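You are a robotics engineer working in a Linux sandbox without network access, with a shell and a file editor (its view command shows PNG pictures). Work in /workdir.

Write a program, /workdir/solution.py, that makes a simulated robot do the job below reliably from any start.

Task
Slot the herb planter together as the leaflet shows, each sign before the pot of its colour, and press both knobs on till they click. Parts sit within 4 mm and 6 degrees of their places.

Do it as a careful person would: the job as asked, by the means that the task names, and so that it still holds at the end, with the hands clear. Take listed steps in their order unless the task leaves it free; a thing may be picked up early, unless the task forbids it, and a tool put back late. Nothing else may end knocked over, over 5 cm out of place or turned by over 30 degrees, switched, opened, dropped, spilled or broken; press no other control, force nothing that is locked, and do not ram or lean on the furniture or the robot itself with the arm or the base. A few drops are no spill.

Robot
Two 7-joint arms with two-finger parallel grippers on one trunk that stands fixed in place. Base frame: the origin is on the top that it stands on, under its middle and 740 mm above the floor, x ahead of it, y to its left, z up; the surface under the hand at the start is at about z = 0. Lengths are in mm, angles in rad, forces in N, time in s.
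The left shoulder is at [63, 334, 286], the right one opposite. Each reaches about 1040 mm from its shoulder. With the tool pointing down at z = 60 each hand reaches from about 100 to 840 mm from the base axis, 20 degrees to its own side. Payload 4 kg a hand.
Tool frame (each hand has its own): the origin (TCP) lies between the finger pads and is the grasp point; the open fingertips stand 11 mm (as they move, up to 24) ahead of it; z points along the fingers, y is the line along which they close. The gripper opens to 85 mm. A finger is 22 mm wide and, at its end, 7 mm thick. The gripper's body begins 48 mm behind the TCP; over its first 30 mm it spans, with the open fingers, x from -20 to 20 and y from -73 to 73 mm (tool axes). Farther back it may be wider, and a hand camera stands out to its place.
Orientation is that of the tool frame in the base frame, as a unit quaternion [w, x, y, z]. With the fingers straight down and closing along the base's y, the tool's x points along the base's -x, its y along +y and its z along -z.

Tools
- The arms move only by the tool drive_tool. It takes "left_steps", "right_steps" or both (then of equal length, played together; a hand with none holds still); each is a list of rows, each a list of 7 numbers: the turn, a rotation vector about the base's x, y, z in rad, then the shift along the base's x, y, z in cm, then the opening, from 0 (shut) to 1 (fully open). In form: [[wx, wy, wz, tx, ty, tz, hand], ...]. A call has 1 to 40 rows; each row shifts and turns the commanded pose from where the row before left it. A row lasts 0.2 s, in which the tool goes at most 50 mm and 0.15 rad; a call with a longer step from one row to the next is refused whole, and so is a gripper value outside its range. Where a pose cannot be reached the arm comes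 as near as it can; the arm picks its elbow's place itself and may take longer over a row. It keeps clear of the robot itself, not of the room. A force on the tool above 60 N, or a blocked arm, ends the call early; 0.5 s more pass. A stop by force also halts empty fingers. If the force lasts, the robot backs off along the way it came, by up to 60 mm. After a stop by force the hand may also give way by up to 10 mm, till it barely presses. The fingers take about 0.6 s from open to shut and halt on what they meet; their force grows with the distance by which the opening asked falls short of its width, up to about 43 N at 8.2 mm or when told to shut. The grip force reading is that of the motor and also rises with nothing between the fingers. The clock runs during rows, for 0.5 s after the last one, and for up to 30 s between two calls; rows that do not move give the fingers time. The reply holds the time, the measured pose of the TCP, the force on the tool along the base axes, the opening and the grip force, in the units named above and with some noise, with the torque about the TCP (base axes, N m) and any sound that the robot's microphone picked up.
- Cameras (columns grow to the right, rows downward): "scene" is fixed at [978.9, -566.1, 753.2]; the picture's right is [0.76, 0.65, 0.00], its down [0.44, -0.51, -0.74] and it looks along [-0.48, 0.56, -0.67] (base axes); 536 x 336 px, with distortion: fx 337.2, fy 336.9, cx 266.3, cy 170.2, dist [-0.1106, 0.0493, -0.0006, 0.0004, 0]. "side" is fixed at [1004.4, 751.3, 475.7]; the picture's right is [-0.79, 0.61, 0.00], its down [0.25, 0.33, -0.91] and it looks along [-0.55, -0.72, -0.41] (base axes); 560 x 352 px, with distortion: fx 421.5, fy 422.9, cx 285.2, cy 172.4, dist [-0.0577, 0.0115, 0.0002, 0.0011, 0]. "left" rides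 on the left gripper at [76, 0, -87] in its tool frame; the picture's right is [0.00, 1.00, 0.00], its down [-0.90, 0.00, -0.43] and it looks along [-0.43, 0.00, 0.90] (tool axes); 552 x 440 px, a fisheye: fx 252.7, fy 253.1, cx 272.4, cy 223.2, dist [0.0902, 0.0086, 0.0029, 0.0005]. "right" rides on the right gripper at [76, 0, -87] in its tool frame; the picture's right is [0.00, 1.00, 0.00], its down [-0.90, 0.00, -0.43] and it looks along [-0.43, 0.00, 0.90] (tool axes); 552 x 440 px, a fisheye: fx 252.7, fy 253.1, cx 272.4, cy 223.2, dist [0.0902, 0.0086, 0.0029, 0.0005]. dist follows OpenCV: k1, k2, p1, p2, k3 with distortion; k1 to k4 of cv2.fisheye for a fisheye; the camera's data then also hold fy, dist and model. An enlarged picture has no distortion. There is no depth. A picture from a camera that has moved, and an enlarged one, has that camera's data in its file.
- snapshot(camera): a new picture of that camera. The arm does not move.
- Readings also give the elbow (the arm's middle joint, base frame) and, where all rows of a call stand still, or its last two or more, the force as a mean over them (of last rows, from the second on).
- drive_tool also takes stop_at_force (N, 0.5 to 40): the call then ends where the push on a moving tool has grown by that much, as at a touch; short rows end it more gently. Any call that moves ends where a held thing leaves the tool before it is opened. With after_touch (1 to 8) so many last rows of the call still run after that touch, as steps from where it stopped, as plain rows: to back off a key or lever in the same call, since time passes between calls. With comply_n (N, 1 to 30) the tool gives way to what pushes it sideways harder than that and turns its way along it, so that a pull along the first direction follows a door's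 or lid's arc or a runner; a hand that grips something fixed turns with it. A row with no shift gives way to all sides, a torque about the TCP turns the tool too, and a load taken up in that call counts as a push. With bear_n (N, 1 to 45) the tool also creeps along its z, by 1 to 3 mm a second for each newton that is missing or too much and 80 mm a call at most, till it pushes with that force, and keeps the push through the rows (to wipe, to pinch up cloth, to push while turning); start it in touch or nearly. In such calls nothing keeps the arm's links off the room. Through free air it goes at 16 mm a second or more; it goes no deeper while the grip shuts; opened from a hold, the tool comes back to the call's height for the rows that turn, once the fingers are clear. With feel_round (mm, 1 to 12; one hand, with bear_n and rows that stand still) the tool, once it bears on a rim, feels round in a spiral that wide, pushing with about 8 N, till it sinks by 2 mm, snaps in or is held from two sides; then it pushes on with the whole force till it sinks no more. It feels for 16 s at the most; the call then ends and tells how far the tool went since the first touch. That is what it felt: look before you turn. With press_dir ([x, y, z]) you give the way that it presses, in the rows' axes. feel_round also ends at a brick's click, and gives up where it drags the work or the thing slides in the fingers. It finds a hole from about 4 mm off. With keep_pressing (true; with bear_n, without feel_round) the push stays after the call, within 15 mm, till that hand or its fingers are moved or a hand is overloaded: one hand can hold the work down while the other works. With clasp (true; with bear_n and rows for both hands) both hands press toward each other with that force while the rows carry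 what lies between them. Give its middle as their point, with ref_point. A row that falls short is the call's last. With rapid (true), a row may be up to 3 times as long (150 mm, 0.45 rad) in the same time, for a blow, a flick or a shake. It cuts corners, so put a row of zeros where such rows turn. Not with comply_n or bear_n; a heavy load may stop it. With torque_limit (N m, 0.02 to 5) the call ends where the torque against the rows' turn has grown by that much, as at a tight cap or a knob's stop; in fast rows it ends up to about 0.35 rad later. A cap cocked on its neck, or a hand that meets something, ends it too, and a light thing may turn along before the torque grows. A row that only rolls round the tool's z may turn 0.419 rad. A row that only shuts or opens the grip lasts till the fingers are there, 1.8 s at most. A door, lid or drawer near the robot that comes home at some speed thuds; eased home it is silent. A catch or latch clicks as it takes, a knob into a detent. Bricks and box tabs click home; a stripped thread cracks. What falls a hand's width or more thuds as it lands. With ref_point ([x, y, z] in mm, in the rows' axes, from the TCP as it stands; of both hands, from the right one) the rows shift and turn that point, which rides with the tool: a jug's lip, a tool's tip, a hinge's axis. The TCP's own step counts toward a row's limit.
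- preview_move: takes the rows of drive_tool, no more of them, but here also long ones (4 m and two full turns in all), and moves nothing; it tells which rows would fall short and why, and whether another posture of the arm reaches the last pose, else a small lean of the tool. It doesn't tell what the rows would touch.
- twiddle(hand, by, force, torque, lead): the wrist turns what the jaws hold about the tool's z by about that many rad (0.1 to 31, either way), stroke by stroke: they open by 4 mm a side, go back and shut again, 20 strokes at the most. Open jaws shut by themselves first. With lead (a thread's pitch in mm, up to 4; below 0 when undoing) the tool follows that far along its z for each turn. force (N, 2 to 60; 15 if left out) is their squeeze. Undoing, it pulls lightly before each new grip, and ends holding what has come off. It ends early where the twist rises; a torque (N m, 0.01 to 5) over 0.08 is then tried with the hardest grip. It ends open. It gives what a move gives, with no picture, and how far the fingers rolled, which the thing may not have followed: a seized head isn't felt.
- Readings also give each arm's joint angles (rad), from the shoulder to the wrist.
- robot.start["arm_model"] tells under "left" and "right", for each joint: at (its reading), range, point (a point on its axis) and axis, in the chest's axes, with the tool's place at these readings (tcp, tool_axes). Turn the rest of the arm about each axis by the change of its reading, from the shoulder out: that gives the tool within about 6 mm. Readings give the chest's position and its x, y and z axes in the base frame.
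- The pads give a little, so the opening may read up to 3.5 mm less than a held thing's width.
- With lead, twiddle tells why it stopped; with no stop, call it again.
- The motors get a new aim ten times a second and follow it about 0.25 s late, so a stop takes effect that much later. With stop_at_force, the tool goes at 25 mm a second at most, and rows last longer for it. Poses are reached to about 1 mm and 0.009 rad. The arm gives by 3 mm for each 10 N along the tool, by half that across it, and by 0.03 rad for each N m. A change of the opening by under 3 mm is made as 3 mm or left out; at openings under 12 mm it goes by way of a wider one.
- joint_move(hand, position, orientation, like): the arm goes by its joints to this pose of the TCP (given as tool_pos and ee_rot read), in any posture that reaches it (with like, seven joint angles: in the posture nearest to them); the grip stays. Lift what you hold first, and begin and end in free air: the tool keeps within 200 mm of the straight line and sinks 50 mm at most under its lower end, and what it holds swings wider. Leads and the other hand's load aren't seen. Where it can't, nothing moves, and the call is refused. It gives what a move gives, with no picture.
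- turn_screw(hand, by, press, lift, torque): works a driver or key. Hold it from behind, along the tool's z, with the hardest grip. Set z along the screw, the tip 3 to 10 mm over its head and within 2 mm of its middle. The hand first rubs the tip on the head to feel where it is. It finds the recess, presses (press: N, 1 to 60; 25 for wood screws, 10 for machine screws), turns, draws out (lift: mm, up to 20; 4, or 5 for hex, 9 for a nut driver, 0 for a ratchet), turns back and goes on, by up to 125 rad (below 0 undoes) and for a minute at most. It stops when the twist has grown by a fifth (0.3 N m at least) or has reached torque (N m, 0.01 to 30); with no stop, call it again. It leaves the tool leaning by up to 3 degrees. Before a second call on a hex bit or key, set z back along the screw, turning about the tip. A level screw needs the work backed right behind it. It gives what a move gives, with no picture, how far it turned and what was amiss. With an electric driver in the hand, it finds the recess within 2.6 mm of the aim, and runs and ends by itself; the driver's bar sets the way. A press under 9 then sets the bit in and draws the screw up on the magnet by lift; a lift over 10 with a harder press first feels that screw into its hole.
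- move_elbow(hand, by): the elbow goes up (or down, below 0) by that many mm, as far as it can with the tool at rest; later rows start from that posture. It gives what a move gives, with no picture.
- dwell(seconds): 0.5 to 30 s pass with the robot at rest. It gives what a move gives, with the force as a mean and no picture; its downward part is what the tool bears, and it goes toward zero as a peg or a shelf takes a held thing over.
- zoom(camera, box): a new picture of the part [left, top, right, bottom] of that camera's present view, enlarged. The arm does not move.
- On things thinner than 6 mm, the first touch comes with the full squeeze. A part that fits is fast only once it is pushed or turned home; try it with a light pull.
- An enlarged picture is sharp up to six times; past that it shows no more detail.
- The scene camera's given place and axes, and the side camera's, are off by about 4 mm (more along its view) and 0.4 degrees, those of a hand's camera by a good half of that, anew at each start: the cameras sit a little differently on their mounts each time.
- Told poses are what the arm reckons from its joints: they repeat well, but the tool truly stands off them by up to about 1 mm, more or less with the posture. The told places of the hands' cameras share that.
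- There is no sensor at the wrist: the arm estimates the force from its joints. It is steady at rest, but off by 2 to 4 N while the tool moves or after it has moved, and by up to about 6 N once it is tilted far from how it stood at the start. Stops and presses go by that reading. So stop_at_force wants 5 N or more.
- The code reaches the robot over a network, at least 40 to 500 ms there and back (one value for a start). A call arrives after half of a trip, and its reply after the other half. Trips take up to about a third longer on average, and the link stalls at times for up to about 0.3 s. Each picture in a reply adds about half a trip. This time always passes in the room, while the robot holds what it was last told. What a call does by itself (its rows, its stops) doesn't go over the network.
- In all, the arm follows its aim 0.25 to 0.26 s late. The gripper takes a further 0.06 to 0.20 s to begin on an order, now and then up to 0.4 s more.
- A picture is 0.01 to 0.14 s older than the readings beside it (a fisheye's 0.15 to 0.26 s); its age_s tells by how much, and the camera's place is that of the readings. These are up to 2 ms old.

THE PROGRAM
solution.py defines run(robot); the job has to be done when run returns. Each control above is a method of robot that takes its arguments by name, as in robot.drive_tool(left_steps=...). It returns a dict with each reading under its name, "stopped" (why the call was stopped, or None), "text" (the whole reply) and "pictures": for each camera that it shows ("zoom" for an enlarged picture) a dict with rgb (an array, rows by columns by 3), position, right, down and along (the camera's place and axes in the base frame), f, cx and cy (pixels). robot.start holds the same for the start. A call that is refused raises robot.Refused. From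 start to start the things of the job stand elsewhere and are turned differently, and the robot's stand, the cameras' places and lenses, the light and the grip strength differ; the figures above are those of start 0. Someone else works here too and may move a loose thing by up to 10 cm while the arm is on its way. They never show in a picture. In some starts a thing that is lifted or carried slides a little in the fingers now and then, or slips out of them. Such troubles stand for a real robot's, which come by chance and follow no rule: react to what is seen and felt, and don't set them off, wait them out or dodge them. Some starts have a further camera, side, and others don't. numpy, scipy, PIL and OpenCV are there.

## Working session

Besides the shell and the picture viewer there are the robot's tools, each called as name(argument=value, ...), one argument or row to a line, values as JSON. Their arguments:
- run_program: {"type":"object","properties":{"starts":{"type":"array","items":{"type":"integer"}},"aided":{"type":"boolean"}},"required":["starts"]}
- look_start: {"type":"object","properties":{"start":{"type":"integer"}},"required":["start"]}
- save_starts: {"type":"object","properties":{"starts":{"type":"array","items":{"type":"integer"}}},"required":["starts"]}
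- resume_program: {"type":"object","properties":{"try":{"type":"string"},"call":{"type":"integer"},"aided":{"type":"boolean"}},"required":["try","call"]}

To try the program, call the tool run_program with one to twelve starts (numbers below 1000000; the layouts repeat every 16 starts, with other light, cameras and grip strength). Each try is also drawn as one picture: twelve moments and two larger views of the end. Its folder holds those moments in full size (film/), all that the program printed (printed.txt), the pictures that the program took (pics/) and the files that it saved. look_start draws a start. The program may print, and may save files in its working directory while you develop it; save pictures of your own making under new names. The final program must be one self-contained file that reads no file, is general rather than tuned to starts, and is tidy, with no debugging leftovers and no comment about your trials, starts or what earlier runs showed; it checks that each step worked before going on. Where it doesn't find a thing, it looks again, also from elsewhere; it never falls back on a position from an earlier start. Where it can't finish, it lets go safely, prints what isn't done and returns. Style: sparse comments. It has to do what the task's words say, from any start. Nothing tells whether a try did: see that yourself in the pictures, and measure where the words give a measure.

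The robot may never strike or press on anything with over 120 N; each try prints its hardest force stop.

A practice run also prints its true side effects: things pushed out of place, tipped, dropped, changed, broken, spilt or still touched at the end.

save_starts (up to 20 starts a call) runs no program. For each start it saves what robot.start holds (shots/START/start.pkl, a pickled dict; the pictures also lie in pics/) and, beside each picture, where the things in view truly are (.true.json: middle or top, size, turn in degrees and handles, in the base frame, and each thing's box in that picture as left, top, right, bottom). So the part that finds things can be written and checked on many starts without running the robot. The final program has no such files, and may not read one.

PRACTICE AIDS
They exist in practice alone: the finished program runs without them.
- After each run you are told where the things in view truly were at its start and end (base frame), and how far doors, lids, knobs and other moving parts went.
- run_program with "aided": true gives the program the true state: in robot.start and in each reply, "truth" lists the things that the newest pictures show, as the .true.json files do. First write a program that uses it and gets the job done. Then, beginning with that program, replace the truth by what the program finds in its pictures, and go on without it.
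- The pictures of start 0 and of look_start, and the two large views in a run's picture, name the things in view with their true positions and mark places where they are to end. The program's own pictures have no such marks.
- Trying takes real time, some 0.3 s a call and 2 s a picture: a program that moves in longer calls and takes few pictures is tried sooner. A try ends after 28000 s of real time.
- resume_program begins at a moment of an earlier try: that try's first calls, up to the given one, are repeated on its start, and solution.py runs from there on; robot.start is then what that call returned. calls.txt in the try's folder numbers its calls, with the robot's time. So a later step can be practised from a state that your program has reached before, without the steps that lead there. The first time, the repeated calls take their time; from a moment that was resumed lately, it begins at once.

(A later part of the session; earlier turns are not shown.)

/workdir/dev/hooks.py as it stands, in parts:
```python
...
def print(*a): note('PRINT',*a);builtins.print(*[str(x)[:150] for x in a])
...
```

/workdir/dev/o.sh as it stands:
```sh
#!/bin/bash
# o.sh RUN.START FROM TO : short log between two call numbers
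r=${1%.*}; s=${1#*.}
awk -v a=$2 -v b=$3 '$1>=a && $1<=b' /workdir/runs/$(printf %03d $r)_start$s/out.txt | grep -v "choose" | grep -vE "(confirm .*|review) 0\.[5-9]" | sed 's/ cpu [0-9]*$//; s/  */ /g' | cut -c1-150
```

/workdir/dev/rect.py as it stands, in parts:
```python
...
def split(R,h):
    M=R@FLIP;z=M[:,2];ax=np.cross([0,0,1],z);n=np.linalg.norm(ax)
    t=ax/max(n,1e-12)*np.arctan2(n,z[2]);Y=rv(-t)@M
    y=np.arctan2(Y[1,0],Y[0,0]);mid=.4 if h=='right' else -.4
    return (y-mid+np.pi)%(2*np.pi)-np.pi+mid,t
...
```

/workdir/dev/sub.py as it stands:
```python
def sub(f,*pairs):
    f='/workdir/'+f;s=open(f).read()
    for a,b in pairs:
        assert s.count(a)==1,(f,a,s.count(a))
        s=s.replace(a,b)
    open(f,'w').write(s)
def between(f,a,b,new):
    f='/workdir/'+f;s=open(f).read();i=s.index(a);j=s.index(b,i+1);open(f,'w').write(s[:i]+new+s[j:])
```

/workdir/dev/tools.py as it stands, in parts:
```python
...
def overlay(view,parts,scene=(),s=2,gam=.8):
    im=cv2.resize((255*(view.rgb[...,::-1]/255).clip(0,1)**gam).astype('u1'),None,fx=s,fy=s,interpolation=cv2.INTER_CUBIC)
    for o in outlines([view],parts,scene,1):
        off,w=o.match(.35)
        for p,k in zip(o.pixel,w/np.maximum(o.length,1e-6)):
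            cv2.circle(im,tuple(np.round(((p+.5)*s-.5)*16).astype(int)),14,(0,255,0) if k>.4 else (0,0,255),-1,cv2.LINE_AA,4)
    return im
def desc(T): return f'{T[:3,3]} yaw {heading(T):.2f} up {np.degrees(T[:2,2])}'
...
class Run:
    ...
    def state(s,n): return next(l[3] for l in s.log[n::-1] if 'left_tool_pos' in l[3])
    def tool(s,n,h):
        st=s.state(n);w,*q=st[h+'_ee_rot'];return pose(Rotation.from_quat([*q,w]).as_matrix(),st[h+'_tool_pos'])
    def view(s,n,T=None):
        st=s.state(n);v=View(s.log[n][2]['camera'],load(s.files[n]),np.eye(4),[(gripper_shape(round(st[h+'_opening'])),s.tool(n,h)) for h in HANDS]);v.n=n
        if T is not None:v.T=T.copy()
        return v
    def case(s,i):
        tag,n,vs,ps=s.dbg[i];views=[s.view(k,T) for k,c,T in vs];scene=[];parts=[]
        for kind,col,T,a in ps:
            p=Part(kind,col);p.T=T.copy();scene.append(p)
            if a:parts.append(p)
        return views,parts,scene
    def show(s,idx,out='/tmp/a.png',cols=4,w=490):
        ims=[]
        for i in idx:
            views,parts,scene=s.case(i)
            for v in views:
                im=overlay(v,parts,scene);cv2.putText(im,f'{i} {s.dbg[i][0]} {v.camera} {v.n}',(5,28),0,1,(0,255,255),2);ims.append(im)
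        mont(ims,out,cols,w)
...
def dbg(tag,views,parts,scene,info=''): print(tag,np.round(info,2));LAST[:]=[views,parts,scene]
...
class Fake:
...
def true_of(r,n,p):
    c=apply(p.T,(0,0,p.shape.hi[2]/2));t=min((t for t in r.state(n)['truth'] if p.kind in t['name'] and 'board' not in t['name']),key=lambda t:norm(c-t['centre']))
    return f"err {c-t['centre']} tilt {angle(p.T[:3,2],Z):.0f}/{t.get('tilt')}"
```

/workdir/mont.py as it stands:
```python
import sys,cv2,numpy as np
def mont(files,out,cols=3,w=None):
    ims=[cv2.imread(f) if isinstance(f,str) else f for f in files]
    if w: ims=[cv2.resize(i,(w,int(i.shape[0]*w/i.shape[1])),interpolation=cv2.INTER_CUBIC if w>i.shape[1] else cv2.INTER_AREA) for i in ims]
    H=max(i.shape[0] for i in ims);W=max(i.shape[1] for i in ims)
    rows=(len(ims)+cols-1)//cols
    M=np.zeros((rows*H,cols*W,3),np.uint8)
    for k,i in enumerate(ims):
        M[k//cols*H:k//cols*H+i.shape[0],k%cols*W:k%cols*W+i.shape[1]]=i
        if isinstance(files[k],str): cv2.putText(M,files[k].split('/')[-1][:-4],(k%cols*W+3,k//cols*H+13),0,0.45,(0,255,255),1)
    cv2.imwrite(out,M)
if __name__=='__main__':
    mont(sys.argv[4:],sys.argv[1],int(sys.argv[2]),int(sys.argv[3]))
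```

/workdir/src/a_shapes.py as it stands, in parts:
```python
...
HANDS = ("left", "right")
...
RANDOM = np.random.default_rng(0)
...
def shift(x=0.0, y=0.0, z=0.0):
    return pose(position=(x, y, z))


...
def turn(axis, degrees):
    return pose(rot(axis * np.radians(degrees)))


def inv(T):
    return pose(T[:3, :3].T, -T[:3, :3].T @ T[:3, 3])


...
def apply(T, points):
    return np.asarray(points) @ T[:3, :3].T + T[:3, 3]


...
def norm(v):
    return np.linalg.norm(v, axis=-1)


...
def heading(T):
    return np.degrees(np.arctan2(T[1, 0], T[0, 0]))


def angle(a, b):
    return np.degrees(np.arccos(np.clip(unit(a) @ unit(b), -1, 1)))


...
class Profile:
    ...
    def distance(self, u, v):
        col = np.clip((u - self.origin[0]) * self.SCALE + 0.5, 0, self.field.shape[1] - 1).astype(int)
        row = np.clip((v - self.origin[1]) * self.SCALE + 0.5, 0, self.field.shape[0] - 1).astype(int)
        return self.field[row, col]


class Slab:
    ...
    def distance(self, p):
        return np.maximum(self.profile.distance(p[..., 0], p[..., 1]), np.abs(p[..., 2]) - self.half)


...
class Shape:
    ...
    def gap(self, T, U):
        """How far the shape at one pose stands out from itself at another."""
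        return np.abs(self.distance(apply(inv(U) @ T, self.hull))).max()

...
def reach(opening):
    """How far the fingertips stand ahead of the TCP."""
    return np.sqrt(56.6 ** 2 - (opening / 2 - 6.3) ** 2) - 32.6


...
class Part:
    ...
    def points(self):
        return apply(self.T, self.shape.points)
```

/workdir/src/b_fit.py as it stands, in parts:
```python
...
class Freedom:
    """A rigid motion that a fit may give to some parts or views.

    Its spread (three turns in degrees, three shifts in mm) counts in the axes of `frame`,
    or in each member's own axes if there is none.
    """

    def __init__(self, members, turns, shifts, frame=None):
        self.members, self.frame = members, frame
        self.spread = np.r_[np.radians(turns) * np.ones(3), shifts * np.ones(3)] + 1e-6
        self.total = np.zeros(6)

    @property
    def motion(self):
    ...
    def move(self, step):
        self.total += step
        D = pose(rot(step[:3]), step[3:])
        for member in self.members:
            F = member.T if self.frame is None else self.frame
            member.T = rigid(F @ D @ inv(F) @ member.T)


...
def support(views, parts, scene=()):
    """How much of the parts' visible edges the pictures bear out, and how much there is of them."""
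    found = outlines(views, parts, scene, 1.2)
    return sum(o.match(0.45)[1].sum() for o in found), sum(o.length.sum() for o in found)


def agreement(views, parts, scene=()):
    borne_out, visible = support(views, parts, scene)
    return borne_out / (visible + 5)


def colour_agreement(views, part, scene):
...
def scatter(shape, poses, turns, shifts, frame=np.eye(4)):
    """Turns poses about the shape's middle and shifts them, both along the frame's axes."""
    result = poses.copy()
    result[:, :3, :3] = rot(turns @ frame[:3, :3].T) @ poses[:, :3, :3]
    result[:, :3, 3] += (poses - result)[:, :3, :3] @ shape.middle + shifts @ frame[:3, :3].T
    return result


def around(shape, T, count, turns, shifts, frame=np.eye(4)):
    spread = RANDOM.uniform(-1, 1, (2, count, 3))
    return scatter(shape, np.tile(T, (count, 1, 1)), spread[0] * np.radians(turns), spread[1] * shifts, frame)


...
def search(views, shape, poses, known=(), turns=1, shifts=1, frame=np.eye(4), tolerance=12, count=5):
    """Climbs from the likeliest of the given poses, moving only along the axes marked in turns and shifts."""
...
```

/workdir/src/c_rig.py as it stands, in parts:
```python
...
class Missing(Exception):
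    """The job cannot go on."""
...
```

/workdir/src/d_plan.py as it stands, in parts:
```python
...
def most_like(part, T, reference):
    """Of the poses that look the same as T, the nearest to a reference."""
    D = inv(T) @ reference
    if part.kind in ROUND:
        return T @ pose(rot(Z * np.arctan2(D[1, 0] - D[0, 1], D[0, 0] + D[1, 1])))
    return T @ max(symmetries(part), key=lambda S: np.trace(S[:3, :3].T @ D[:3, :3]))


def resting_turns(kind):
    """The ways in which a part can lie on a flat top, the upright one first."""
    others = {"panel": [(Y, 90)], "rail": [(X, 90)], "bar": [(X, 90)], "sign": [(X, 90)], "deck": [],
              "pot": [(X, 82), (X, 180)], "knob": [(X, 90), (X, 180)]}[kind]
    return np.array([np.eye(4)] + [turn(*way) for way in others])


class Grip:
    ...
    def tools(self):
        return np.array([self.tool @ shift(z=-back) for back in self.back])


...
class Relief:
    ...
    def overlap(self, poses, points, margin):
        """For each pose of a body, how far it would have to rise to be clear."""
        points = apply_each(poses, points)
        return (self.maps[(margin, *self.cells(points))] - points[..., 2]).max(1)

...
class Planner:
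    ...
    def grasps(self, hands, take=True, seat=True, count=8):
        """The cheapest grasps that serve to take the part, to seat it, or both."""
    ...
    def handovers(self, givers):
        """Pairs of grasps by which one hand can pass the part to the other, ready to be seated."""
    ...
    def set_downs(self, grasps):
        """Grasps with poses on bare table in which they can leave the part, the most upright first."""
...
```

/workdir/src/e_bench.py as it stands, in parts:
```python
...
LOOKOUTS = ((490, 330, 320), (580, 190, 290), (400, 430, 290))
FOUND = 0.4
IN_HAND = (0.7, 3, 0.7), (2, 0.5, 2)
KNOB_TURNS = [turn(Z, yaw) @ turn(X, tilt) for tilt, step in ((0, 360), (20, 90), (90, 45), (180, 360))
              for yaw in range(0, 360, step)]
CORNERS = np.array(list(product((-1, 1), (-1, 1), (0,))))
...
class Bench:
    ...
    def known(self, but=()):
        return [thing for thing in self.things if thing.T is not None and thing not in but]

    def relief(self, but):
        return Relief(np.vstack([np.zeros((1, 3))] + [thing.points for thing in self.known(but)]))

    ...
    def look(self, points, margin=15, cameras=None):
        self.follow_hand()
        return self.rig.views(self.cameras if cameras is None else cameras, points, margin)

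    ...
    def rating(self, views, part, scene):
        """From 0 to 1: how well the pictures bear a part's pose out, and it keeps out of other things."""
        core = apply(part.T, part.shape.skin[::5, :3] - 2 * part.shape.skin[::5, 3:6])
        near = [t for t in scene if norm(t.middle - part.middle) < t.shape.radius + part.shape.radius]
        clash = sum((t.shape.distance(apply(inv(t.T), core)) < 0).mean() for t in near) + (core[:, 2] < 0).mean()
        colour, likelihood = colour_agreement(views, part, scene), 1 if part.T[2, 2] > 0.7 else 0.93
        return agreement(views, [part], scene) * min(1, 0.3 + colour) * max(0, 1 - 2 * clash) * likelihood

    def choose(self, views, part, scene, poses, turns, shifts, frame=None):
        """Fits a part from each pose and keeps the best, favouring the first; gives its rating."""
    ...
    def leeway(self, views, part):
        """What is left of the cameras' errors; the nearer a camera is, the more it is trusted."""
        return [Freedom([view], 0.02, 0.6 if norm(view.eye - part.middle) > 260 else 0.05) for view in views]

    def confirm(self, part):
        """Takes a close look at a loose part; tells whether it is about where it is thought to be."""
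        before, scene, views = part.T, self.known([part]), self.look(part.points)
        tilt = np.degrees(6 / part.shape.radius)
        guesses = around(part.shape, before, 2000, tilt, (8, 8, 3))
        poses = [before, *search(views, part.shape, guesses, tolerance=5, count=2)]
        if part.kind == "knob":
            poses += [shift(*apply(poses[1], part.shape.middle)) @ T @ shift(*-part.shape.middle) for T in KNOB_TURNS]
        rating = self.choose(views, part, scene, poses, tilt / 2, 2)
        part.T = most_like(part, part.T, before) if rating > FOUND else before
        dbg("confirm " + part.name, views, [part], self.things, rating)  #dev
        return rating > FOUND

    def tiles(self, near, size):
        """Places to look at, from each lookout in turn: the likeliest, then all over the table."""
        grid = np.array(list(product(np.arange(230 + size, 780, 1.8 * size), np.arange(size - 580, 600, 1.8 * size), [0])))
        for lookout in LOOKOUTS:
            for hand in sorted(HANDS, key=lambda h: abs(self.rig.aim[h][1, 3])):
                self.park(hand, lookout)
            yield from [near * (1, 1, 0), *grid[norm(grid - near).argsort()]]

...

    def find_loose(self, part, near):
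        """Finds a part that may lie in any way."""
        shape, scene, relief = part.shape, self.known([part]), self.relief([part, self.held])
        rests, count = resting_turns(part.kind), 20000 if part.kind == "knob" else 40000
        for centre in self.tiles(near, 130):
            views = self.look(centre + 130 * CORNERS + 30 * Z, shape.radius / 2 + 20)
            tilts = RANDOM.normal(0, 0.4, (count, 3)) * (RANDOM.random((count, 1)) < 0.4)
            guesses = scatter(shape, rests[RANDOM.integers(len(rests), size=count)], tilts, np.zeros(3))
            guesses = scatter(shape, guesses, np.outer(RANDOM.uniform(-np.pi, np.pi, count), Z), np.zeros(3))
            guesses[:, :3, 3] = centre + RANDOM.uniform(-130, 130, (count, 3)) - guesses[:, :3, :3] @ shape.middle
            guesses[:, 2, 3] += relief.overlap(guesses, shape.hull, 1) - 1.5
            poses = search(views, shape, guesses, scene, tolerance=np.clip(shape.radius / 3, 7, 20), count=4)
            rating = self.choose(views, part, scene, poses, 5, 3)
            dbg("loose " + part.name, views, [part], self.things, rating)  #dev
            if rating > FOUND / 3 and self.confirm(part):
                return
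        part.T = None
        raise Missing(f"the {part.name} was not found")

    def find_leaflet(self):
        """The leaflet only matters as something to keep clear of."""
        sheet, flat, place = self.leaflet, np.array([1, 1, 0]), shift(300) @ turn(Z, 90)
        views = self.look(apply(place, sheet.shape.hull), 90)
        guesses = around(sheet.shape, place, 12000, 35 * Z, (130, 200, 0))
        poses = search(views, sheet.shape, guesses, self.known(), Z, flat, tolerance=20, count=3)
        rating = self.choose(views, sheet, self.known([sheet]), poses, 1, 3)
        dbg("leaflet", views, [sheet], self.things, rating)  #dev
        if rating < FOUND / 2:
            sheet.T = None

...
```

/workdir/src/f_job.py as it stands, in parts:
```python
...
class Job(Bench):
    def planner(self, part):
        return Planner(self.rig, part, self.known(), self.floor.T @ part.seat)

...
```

View /tmp/a.png

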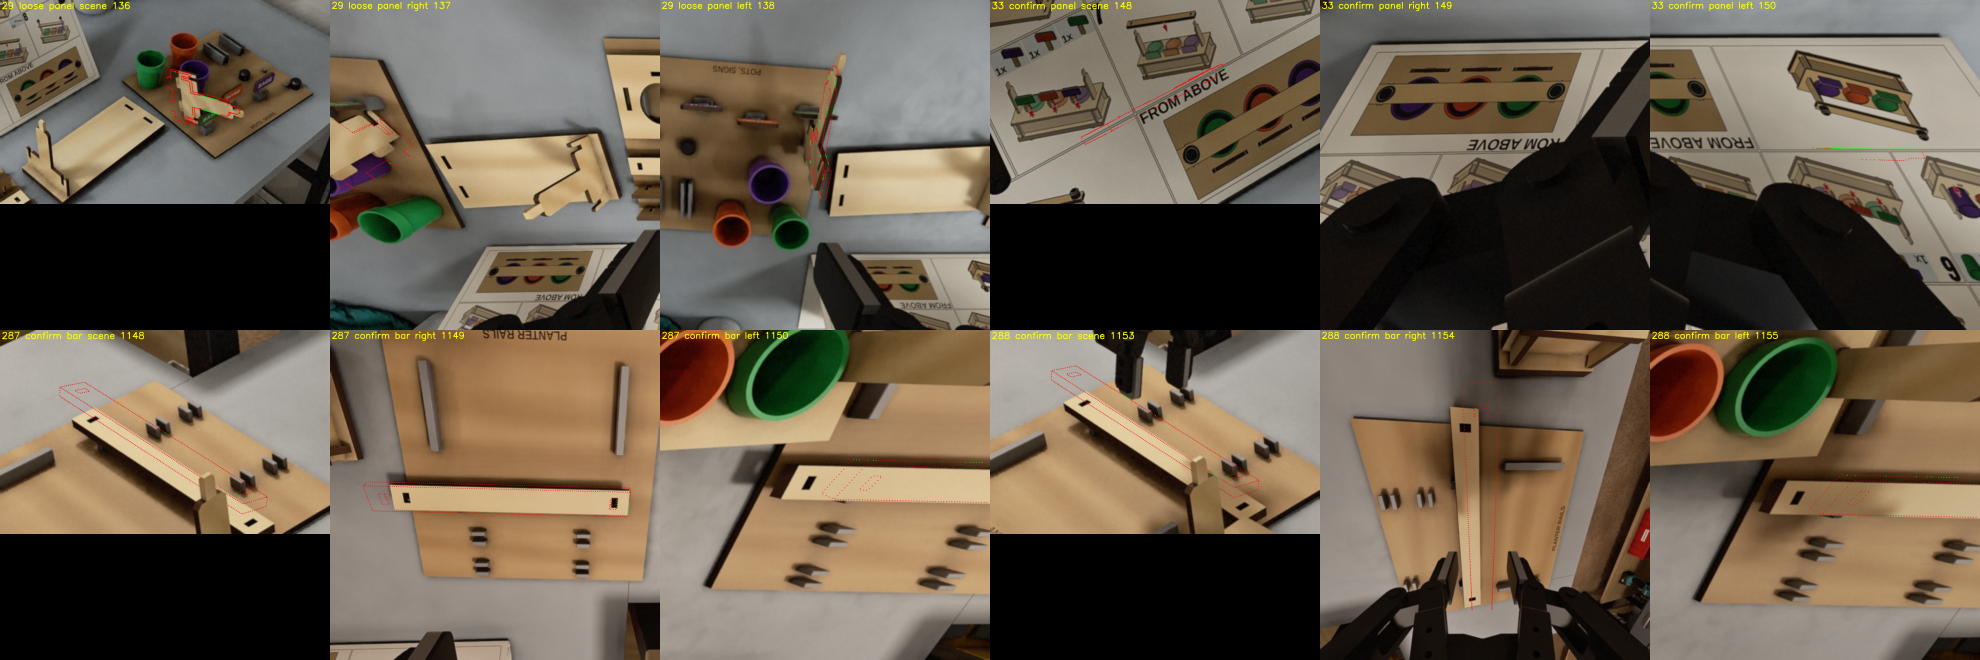

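```bash
cd /workdir
cat >> dev/tools.py <<'E'
def job_at(r,i):
    """A Job with the things where a logged case had them, and that case's part."""
    views,parts,scene=r.case(i);j=Job(Fake(int(r.dir.split('start')[-1])%16));left=list(j.things);me=None
    for p in scene[len(parts):]+parts:
        q=next(t for t in left if t.name==p.name);left.remove(q);q.T=p.T;me=q
    j.look=lambda *a,**k:views
    return j,me,views
def last(r,tag): return max(i for i,d in enumerate(r.dbg) if d[0]==tag)
E
cat > /tmp/t.py <<'E'
exec(open('dev/tools.py').read())
for n,tag in (('14.9','confirm green sign'),('14.14','confirm purple sign'),('14.6','loose rail')):
    r=Run(n);i=last(r,tag);j,p,v=job_at(r,i);print(n,i,desc(p.T),'lowest',p.points[:,2].min(),p.points[:,2].max(),true_of(r,r.dbg[i][1],p))
    pl=j.planner(p);g=pl.grasps(HANDS);gv=pl.grasps(HANDS,seat=False,count=500)
    print(len(g),len(gv),len(list(islice(pl.handovers(gv),4))),len(list(islice(pl.set_downs(gv),4))))
    for x in gv[:5]:print('  ',x.hand,round(x.cost,2),x.width,x.opening,apply(x.tool,(0,0,reach(x.width))),x.tool[:3,2])
r.show([i,i+1],cols=6,w=330)
E
python3 /tmp/t.py; grep -c preview runs/014_start{6,9,14}/out.txt
```

```text
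14.9 180 [650.63  42.27   2.83] yaw 125.25 up [46.79 33.07] lowest 0.33482762509124964 5.426337719324217 err [-0.32  0.85 -0.12] tilt 90/90
0 0 0 0
14.14 150 [530.49 177.12   1.52] yaw -54.24 up [-46.49 -33.49] lowest -1.0544565113752817 4.104289844554457 err [-1.41 -0.66 -1.48] tilt 90/90
0 0 0 0
14.6 58 [ 492.67 -279.86   22.34] yaw -88.95 up [-56.34  -0.97] lowest 12.159081161900568 25.98103851660389 err [ 1.97 -0.16 -1.93] tilt 100/90
0 0 0 0
runs/014_start6/out.txt:4
runs/014_start9/out.txt:4
runs/014_start14/out.txt:1
```

View /tmp/a.png

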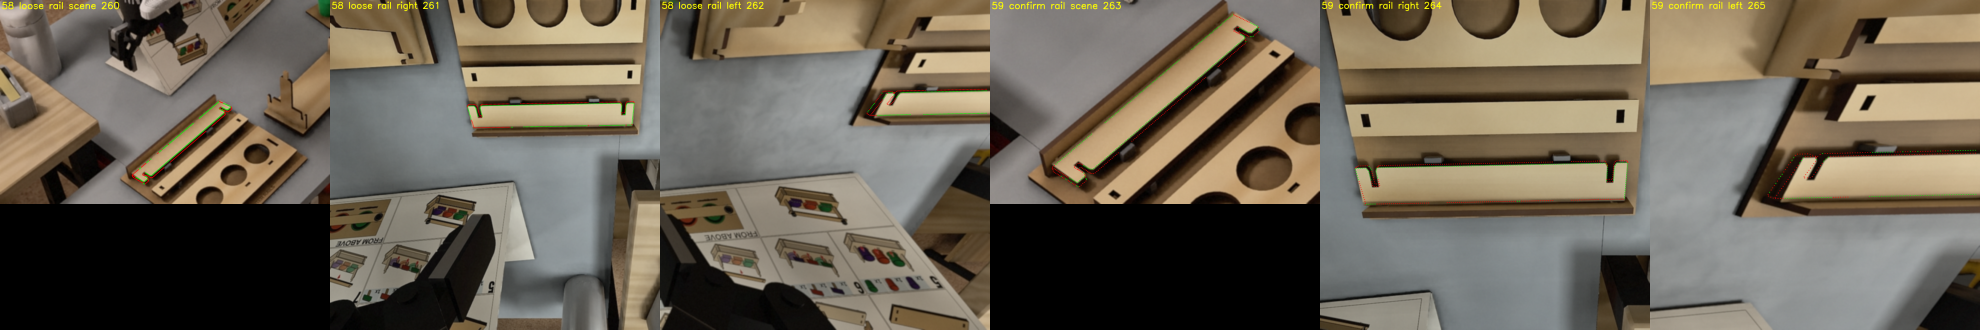

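```bash
cd /workdir && cat > dev/lying.py <<'E'
# lying.py KINDS COUNT : how often the planner has a way for a fallen part
exec(open('/workdir/dev/tools.py').read())
def cases(kind,count,seed=0):
    rng=np.random.default_rng(seed);runs=[Run(f'13.{n}') for n in (0,1,2,3,5,8,10,11)]
    while count:
        r=runs[rng.integers(8)];i=last(r,'leaflet');j,_,_=job_at(r,i)
        ks=[k for k,p in enumerate(j.order) if p.kind==kind];k=rng.choice(ks);p=j.order[k]
        for q in j.order[:k]:q.T=j.floor.T@q.seat;j.built.append(q)
        home=(j.kits[0][0].T@p.stored)[:3,3] if p.T is None else p.middle;s=rng.random()**2
        c=home*(1-s)+s*(j.floor.T@p.seat)[:3,3]+rng.normal(0,35,3)
        rests=resting_turns(kind);T=turn(Z,rng.uniform(0,360))@rests[min(1,len(rests)-1)]
        T[:3,3]=c-T[:3,:3]@p.shape.middle;T[2,3]+=j.relief([p]).overlap(T[None],p.shape.points,0)[0]-.4;p.T=T
        if p.points[:,2].min()>(21 if kind in('rail','bar','deck') else 7):continue
        count-=1;yield j,p
if __name__=='__main__':
  for kind in sys.argv[1].split(','):
    out='';t=time.time()
    for j,p in cases(kind,int(sys.argv[2])):
        pl=j.planner(p)
        if pl.grasps(HANDS,count=1):out+='D';continue
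        gv=pl.grasps(HANDS,seat=False,count=500)
        out+='.' if not gv else 'H' if next(pl.handovers(gv),0) else 'S' if next(pl.set_downs(gv),0) else 'x'
    print(kind,out,round(time.time()-t))
E
python3 dev/lying.py sign,pot,knob 24 & python3 dev/lying.py panel,rail,bar,deck 24; wait
```

```text
sign HH.H.HHH.HH..HHHHHH..H.H 13
pot DDDDDDDDDDDDDDDDDDDDDDDD 12
knob DSSDDD.DDDDSSSS..DD.SSDD 21
panel DHS.DHDDDH.H.D.H..HHHHHH 130
rail HHHHHHHHHHHHHHHHHHHHHHHH 35
bar HHHHHHHHHHHHHHHHHHHHHHHH 13
deck DDDDDDDDDDDDDDDDDDDDDDDD 17
```

```bash
cd /workdir
python3 - <<'E'
exec(open('dev/tools.py').read())
r=Run('14.9');prev=None
for n,name,k,s in r.log:
    if 'truth' in s and 'left_tool_pos' in s:
        c=np.array(s['truth'][10]['centre'])
        if prev is not None and norm(c-prev)>2: print(n,name,c-prev,s['left_tool_pos'],s['left_wrist_force'],s['right_tool_pos'],s['stopped'],s['heard'] if 'heard' in s else '')
        prev=c
E
dev/o.sh 14.9 55 200 | head -40; grep -h "preview" runs/014_start*/out.txt | cut -c1-200 | head -5
```

```text
119 drive_tool [-1.  0. 14.] [597.0, 334.4, 73.0] [-1.4, -0.8, -7.4] [489.9, -329.4, 319.7] None 
130 drive_tool [ 24.  -8. -14.] [468.5, 44.1, 129.5] [3.7, 1.3, -2.6] [489.9, -329.5, 319.8] None 
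56 [7] held panel 0.73 err [-0.49 0.14 0.09] yaw -0.4 tilt 0.1/0
61 PRINT TEST DROP panel 113 [498. 313. 219.] opening 0.0
61 PRINT panel: the left hand was stopped: test drop
61 == panel 88.6
76 [11] confirm panel 0.04 err [ 4.73 -99.67 81.69] yaw -1.2 tilt 0.2/0
109 [23] loose panel 0.66 err [0.54 0.22 1.93] yaw 0.8 tilt 94.5/94
112 grasp left 2.01 28 44 tip [ 1.45 0. 68.39] z [0.97 0. 0.26] yaw -40.0
118 grip 27.9 [ 1.4 -0.6 -2. ]
121 [26] held panel 0.73 err [ 0.02 -0.16 -0.74] yaw -2.5 tilt 94.3/95
123 preview: right hand would fall short: row 21 (row 21: joint 6 at its end (1 is at the shoulder); short by 12.0 mm and 0.07 rad; another posture of
125 preview: right hand would fall short: row 15, 16, 17 (row 15: joint 6 at its end (1 is at the shoulder); short by 16.0 mm and 0.087 rad; another p
127 preview: right hand would fall short: row 26 (row 26: joint 4 at its end (1 is at the shoulder); short by 5.0 mm and 0.035 rad; another posture of
134 [27] held panel 0.72 err [ 0.25 0.23 -0.36] yaw 0.9 tilt 44.6/45
137 grip 6.0 [-2.7 -1.7 -0.1]
141 == panel 167.1
147 [28] held panel 0.71 err [-0.17 0.32 0.37] yaw -0.1 tilt 0.3/0
147 [29] gauge panel [0.72 0.74 0.9 0.73 0.61] err [-0.15 0.34 0.18] yaw -0.1 tilt 0.3/0
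152 [30] held panel 0.73 err [-0.78 0.6 -0.12] yaw 0.4 tilt 0.2/0
152 [31] gauge panel [0.7 0.73 0.84 0.77 0.64] err [-0.73 0.6 -0.5 ] yaw 0.4 tilt 0.2/0
156 lined up 4 [0.33 0.53]
157 in True early 0.0 short 0.1 tilt 0.3 [-2.2 -0.4 7.3]
165 [32] seated panel [ 0.79 -0.11 0.12 0.66 -0.11 0. 0.17] err [0.22 0.8 0.48] yaw -0.2 tilt 0.1/0
165 == panel 191.8
169 grasp left 0.0 6 22 tip [ 0. 0. 92.] z [ 0. 0. -1.] yaw 1.0
172 [33] confirm panel 0.41 err [-11.44 -0.56 -1.35] yaw 2.4 tilt 5.0/0
173 grasp left 0.1 6 22 tip [ 0. 0. 92.] z [ 0. 0. -1.] yaw -1.0
177 grasp left 0.01 6 22 tip [ 0. 0. 92.] z [ 0. 0. -1.] yaw -3.0
183 grip 6.0 [1.4 0.1 0.5]
186 [36] held panel 0.75 err [-1.53 0.39 0.37] yaw 0.1 tilt 0.8/0
192 [37] held panel 0.78 err [-0.13 0.09 -0.6 ] yaw -0.3 tilt 0.6/1
192 [38] gauge panel [0.72 0.72 0.87 0.89 0.69] err [ 0.26 -0.04 -0.06] yaw -0.3 tilt 0.6/1
197 [39] held panel 0.79 err [-0.7 -0.14 0.21] yaw -0.3 tilt 0.2/0
197 [40] gauge panel [0.7 0.72 0.87 0.86 0.71] err [-0.29 -0.3 0.55] yaw -0.3 tilt 0.1/0
197 lined up 0 [0.37 0.41]
198 in True early 0.0 short 0.2 tilt 0.1 [-1.4 -0.4 4.5]
746 {'drive_tool': (88, 205), 'left': (223, 174), 'right': (192, 143), 'scene': (213, 202), 'preview_move': (18, 14), 'dwell': (12, 22)}
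1400 {'drive_tool': (310, 751), 'left': (362, 290), 'right': (309, 240), 'scene': (337, 305), 'preview_move': (51, 41), 'dwell': (31, 59)}
682 {'drive_tool': (162, 416), 'left': (173, 124), 'right': (157, 109), 'scene': (151, 105), 'preview_move': (25, 19), 'dwell': (14, 28)}
345 {'drive_tool': (82, 238), 'left': (90, 70), 'right': (81, 59), 'scene': (78, 88), 'preview_move': (9, 8), 'dwell': (5, 15)}
1003 {'drive_tool': (313, 758), 'left': (235, 161), 'right': (186, 124), 'scene': (206, 141), 'preview_move': (47, 30), 'dwell': (16, 20)}
```

```bash
cd /workdir && python3 - <<'E'
exec(open('dev/sub.py').read())
sub('src/b_fit.py',
("""    or in each member's own axes if there is none.
""","""    or in each member's own axes if there is none. It goes `limit` times as far at the most.
"""),
("def __init__(self, members, turns, shifts, frame=None):\n        self.members, self.frame = members, frame\n",
 "def __init__(self, members, turns, shifts, frame=None, limit=np.inf):\n        self.members, self.frame, self.limit = members, frame, limit\n"),
("        self.total += step\n","        step = np.clip(self.total + step, -self.limit * self.spread, self.limit * self.spread) - self.total\n        self.total += step\n"),
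("""def agreement(views, parts, scene=()):
    borne_out, visible = support(views, parts, scene)
    return borne_out / (visible + 5)
""","""def agreement(views, parts, scene=()):
    borne_out, visible = support(views, parts, scene)
    return borne_out / max(visible, 0.2 * sum(part.shape.edges[:, 14].sum() for part in parts[:1]))
"""))
sub('src/e_bench.py',
("""        return [Freedom([view], 0.02, 0.6 if norm(view.eye - part.middle) > 260 else 0.05) for view in views]""",
"""        return [Freedom([view], 0.02, 0.6 if norm(view.eye - part.middle) > 260 else 0.05, limit=3) for view in views]"""),
("""        colour, likelihood = colour_agreement(views, part, scene), 1 if part.T[2, 2] > 0.7 else 0.93
""","""        colour, likelihood = colour_agreement(views, part, scene), 1 if part.T[2, 2] > 0.7 else 0.93
        if part is not self.held and min(gap.min() for gap in gaps) > 9:
            likelihood *= 0.65
"""),
("""        clash = sum((t.shape.distance(apply(inv(t.T), core)) < 0).mean() for t in near) + (core[:, 2] < 0).mean()
""","""        gaps = [core[:, 2]] + [t.shape.distance(apply(inv(t.T), core)) for t in near]
        clash = sum((gap < 0).mean() for gap in gaps)
"""))
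between('src/e_bench.py','    def confirm(self','    def tiles(','''    def inspect(self, part, span=8):
        """Takes a close look at a loose part that lies within a span of where it is thought to; gives its rating."""
        before, scene, views = part.T, self.known([part]), self.look(part.points, span + 7)
        tilt = np.degrees(6 / part.shape.radius)
        guesses = around(part.shape, before, 30 * span ** 2, tilt * span / 8, (span, span, span / 2.5))
        poses = [before, *search(views, part.shape, guesses, tolerance=3 + span / 4, count=2 + span // 10)]
        if part.kind == "knob":
            poses += [shift(*apply(poses[1], part.shape.middle)) @ T @ shift(*-part.shape.middle) for T in KNOB_TURNS]
        rating = self.choose(views, part, scene, poses, tilt / 2, 2)
        part.T = most_like(part, part.T, before) if rating > FOUND else before
        dbg("confirm " + part.name, views, [part], self.things, rating)  #dev
        return rating

''')
between('src/e_bench.py','    def find_loose(','    def find_leaflet(','''    def seek(self, part, centre):
        """Looks round a place for a part that may lie in any way; tells whether it is there."""
        shape, scene, relief = part.shape, self.known([part]), self.relief([part, self.held])
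        views = self.look(centre * (1, 1, 0) + 130 * CORNERS + 30 * Z, shape.radius / 2 + 20)
        if not views:
            return False
        rests, count = resting_turns(part.kind), 20000 if part.kind == "knob" else 60000
        tilts = RANDOM.normal(0, 1, (count, 3)) * RANDOM.choice((0, 0, 0.3, 1), (count, 1))
        guesses = scatter(shape, rests[RANDOM.integers(len(rests), size=count)], tilts, np.zeros(3))
        guesses = scatter(shape, guesses, np.outer(RANDOM.uniform(-np.pi, np.pi, count), Z), np.zeros(3))
        guesses[:, :3, 3] = centre + RANDOM.uniform(-130, 130, (count, 3)) - guesses[:, :3, :3] @ shape.middle
        guesses[:, 2, 3] += relief.overlap(guesses, shape.hull, 1) - 1.5
        poses = search(views, shape, guesses, scene, tolerance=np.clip(shape.radius / 3, 7, 20), count=5)
        rating = self.choose(views, part, scene, poses, 5, 3)
        dbg("loose " + part.name, views, [part], self.things, rating)  #dev
        span = 8 if rating > SURE else min(25, int(shape.radius / 2))
        return rating > FOUND / 4 and self.inspect(part, span) > FOUND

    def find_loose(self, part, near):
        part.T = None
        for centre in self.tiles(near, 130):
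            if self.seek(part, centre):
                return
            part.T = None
        raise Missing(f"the {part.name} was not found")

''')
sub('src/e_bench.py',("FOUND = 0.4\n","FOUND, SURE = 0.4, 0.6\n"))
E
grep -h "loose" runs/014_start*/out.txt | grep -v knob | wc -l; for s in 4 6 7 9 12 13 14 15; do grep "loose" runs/014_start$s/out.txt | grep -v knob | sed "s/^/$s: /; s/ cpu.*//; s/  */ /g" | cut -c1-110; done
```

```text
42
4: 172 [35] loose rail 0.6 err [ 0.66 1.46 -0.19] yaw -0.3 tilt 77.1/75
4: 351 [71] loose green pot 0.66 err [-0.13 1.49 0.64] yaw 0.0 tilt 82.8/83
4: 438 [92] loose orange pot 0.77 err [0.56 0.95 0.58] yaw 0.0 tilt 0.8/0
4: 515 [111] loose purple pot 0.73 err [-0.28 1.07 0.26] yaw 0.0 tilt 0.1/0
4: 594 [130] loose green sign 0.64 err [-0.25 0.89 -0.27] yaw 0.2 tilt 90.2/90
4: 714 [155] loose purple sign 0.63 err [-0.33 0.88 -0.56] yaw -0.3 tilt 1.0/0
4: 791 [171] loose bar 0.71 err [-0.05 1.74 -0.5 ] yaw 0.1 tilt 0.5/180
6: 137 [29] loose panel 0.63 err [-0.71 -1.62 1.05] yaw -66.5 tilt 89.8/90
6: 250 [54] loose rail 0.43 err [ 1.63 -0.28 6.49] yaw 0.1 tilt 46.6/90
6: 256 [56] loose rail 0.41 err [22.17 4.12 2.21] yaw 0.0 tilt 12.0/90
6: 262 [58] loose rail 0.47 err [ 1.97 -0.16 -1.93] yaw 0.0 tilt 100.5/90
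7: 246 [48] loose deck 0.71 err [0.94 1.17 0.62] yaw -0.3 tilt 0.1/0
7: 395 [82] loose purple pot 0.53 err [1.7 2.39 1.39] yaw 0.0 tilt 2.3/0
7: 568 [122] loose bar 0.69 err [1.31 1.55 0.16] yaw -0.0 tilt 1.0/180
9: 109 [23] loose panel 0.66 err [0.54 0.22 1.93] yaw 0.8 tilt 94.5/94
9: 344 [70] loose deck 0.7 err [-0.01 0.36 0.21] yaw 0.2 tilt 0.1/0
9: 529 [112] loose green sign 0.68 err [-0.38 0.83 -0.31] yaw 0.2 tilt 89.8/90
12: 138 [29] loose panel 0.12 err [-11.27 -3.02 -2.16] yaw 5.8 tilt 72.0/71
12: 141 [30] loose panel 0.1 err [-157.9 209.91 67.15] yaw 89.7 tilt 78.4/0
12: 144 [31] loose panel 0.02 err [189.66 -89.7 -62.27] yaw 0.8 tilt 77.1/71
12: 147 [32] loose panel 0.42 err [-153.75 47.61 44.2 ] yaw 87.0 tilt 46.7/0
12: 349 [94] loose panel 0.39 err [-132.35 23.79 64.49] yaw 87.5 tilt 57.8/0
12: 355 [96] loose panel 0.37 err [-158.21 38.92 39.9 ] yaw 87.4 tilt 86.0/0
12: 361 [98] loose panel 0.16 err [-168.26 -67.7 10.29] yaw 56.6 tilt 15.0/0
12: 367 [100] loose panel 0.11 err [-159.71 207.34 62.39] yaw -87.8 tilt 80.4/0
12: 370 [101] loose panel 0.09 err [300.25 12.83 -51.72] yaw -76.9 tilt 111.3/0
12: 373 [102] loose panel 0.03 err [279.94 -99.1 -79.81] yaw 50.5 tilt 90.7/0
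12: 376 [103] loose panel 0.26 err [-168.44 -318.32 -6.09] yaw 0.1 tilt 38.8/0
12: 382 [105] loose panel 0.01 err [217.64 -71.25 -72.02] yaw 78.9 tilt 83.6/71
12: 385 [106] loose panel 0.07 err [-91.4 158.34 -9.26] yaw -23.8 tilt 32.5/71
12: 388 [107] loose panel 0.0 err [ 271.69 -248.66 -96.57] yaw -3.1 tilt 88.6/0
12: 390 [108] loose panel 0.28 err [178.27 206.69 -5.86] yaw -88.9 tilt 26.1/71
12: 399 [110] loose panel 0.23 err [-125.97 145.59 -54.81] yaw 86.6 tilt 93.7/0
12: 405 [112] loose panel 0.64 err [-150.24 16.78 52.36] yaw -16.6 tilt 8.2/0
12: 461 [129] loose panel 0.39 err [-169.08 138.97 30.48] yaw 87.7 tilt 88.7/0
12: 521 [147] loose panel 0.45 err [-182.23 124.59 17.52] yaw 87.9 tilt 96.2/0
12: 733 [211] loose panel 0.46 err [-171.1 125.72 28.27] yaw 87.8 tilt 94.8/0
13: 859 [220] loose green pot 0.69 err [-0.08 -0.06 -0.47] yaw 0.0 tilt 0.3/0
13: 945 [241] loose orange pot 0.75 err [-0.04 0.1 -0.24] yaw 0.0 tilt 0.5/0
14: 312 [61] loose orange pot 0.71 err [-1.84 -0.72 -0.05] yaw 0.0 tilt 0.7/0
14: 489 [100] loose purple sign 0.65 err [-1.29 -0.82 -1.77] yaw -0.3 tilt 90.4/90
15: 179 [41] loose green pot 0.68 err [ 1.49 -1.13 -0.48] yaw 0.0 tilt 92.1/93
```

```bash
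cd /workdir && cat > dev/seek.py <<'E'
# seek.py SEEDS run:idx ... : repeats a logged search offline
exec(open('/workdir/dev/tools.py').read())
def note(*a):pass
R=[]
def dbg(tag,v,p,s,info=''):R.append(info)
for c in sys.argv[2:]:
    n,i=c.split(':');i=int(i);r=Run(n);out=''
    for seed in range(int(sys.argv[1])):
        j,p,v=job_at(r,i);t=time.time()
        tr=[t for t in r.state(r.dbg[i][1])['truth'] if p.kind in t['name'] and 'board' not in t['name']]
        others=[q.middle for q in j.known([p]) if q.kind==p.kind]+[np.ones(3)*1e4]
        tr=max(tr,key=lambda t:norm(np.array(others)-t['centre']).min())
        centre=np.array(tr['centre'])+RANDOM.uniform(-60,60,3) if norm(p.middle-tr['centre'])<60 else p.middle
        R.clear();ok=j.seek(p,centre)
        out+=f" | {int(ok)} {np.round(R,2)} e{norm(apply(p.T,(0,0,p.shape.hi[2]/2))-tr['centre']):.0f} t{angle(p.T[:3,2],Z):.0f}/{tr['tilt']}"
    print(c,p.kind,out,round(time.time()-t),flush=True)
E
python3 dev/seek.py 3 14.4:35 14.4:71 14.4:130 14.6:29 14.6:54 14.7:82 14.9:23 & python3 dev/seek.py 3 14.12:29 14.12:32 14.12:112 14.12:147 14.14:100 14.13:287 14.7:48; wait
```

```text
14.12:29 panel  | 1 [0.14 0.66] e1 t71/71 | 1 [0.3  0.66] e1 t71/71 | 1 [0.23 0.66] e1 t71/71 3
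14.4:35 rail  | 1 [0.6 0.6] e2 t77/75 | 1 [0.59 0.6 ] e2 t77/75 | 1 [0.6 0.6] e2 t77/75 3
14.4:71 pot  | 1 [0.66 0.66] e2 t83/83 | 1 [0.67 0.67] e2 t83/83 | 1 [0.67 0.67] e2 t83/83 2
14.12:32 panel  | 1 [0.44 0.51] e348 t47/71 | 1 [0.45 0.43] e326 t79/71 | 0 [0.22 0.25] e316 t78/71 3
14.4:130 sign  | 1 [0.65 0.65] e1 t90/90 | 1 [0.65 0.65] e1 t90/90 | 1 [0.65 0.65] e1 t90/90 2
14.12:112 panel  | 0 [0.16 0.28] e355 t108/71 | 0 [0.32 0.35] e408 t116/71 | 0 [0.2  0.22] e351 t106/71 3
14.6:29 panel  | 1 [0.63 0.63] e2 t90/90 | 1 [0.63 0.63] e2 t90/90 | 1 [0.63 0.63] e2 t90/90 2
14.12:147 panel  | 1 [0.46 0.46] e313 t89/71 | 0 [0.22 0.29] e295 t102/71 | 1 [0.46 0.46] e313 t89/71 3
14.6:54 rail  | 1 [0.43 0.43] e7 t47/90 | 1 [0.43 0.43] e7 t47/90 | 1 [0.43 0.43] e7 t47/90 3
14.14:100 sign  | 1 [0.65 0.65] e2 t90/90 | 1 [0.65 0.65] e2 t90/90 | 1 [0.65 0.65] e2 t90/90 2
14.13:287 bar  | 1 [0.72 0.72] e2 t1/0 | 1 [0.72 0.72] e2 t1/0 | 1 [0.69 0.72] e2 t1/0 2
14.7:82 pot  | 1 [0.43 0.65] e2 t0/0 | 1 [0.29 0.62] e2 t0/0 | 1 [0.55 0.63] e2 t0/0 3
14.9:23 panel  | 1 [0.66 0.66] e2 t94/94 | 1 [0.66 0.66] e2 t94/94 | 1 [0.66 0.66] e2 t94/94 2
14.7:48 deck  | 1 [0.71 0.71] e2 t0/0 | 1 [0.71 0.71] e2 t0/0 | 1 [0.71 0.71] e2 t0/0 3
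```

```bash
cd /workdir && cat > /tmp/t.py <<'E'
exec(open('dev/tools.py').read())
r=Run('14.12');r.show([147],'/tmp/b.png',cols=3,w=520)
j,p,v=job_at(r,147);print(desc(p.T),[support([w],[p],j.known()) for w in v],colour_agreement(v,p,j.known()),p.shape.edges[:,14].sum())
r=Run('14.6');j,p,v=job_at(r,55);T=job_at(r,59)[1].T
sc=j.known([p]);R=turn(Z,heading(T))@turn(X,90)
P=[shift(473,-280,21+dz)@turn(Z,heading(T))@turn(X,a)@shift(z=-18) for dz in (0,2) for a in (90,-90)]
print(j.choose(v,p,sc,[p.T,T]+P,5,3),desc(p.T),p.middle,agreement(v,[p],sc),colour_agreement(v,p,sc))
mont([overlay(w,[p],sc) for w in v],'/tmp/c.png',3,520)
a,b=cv2.imread('/tmp/b.png'),cv2.imread('/tmp/c.png');cv2.imwrite('/tmp/a.png',np.vstack([a,b]))
E
python3 /tmp/t.py
```

```text
[246.26 -29.37 107.61] yaw 0.88 up [-7.25 56.5 ] [(np.float64(49.312162560507105), np.float64(267.1300649845658)), (np.float64(36.36928685030478), np.float64(94.19406389660902)), (0, 0)] 0.8518518518518519 778.0
    choose rail [0.34 0.39 0.53 0.53 0.44]
0.5297976892076584 [ 491.62 -280.07   21.53] yaw -88.81 up [-57.27  -1.19] [ 473.63 -280.44   21.17] 0.393086820532868 0.9983922829581994
```

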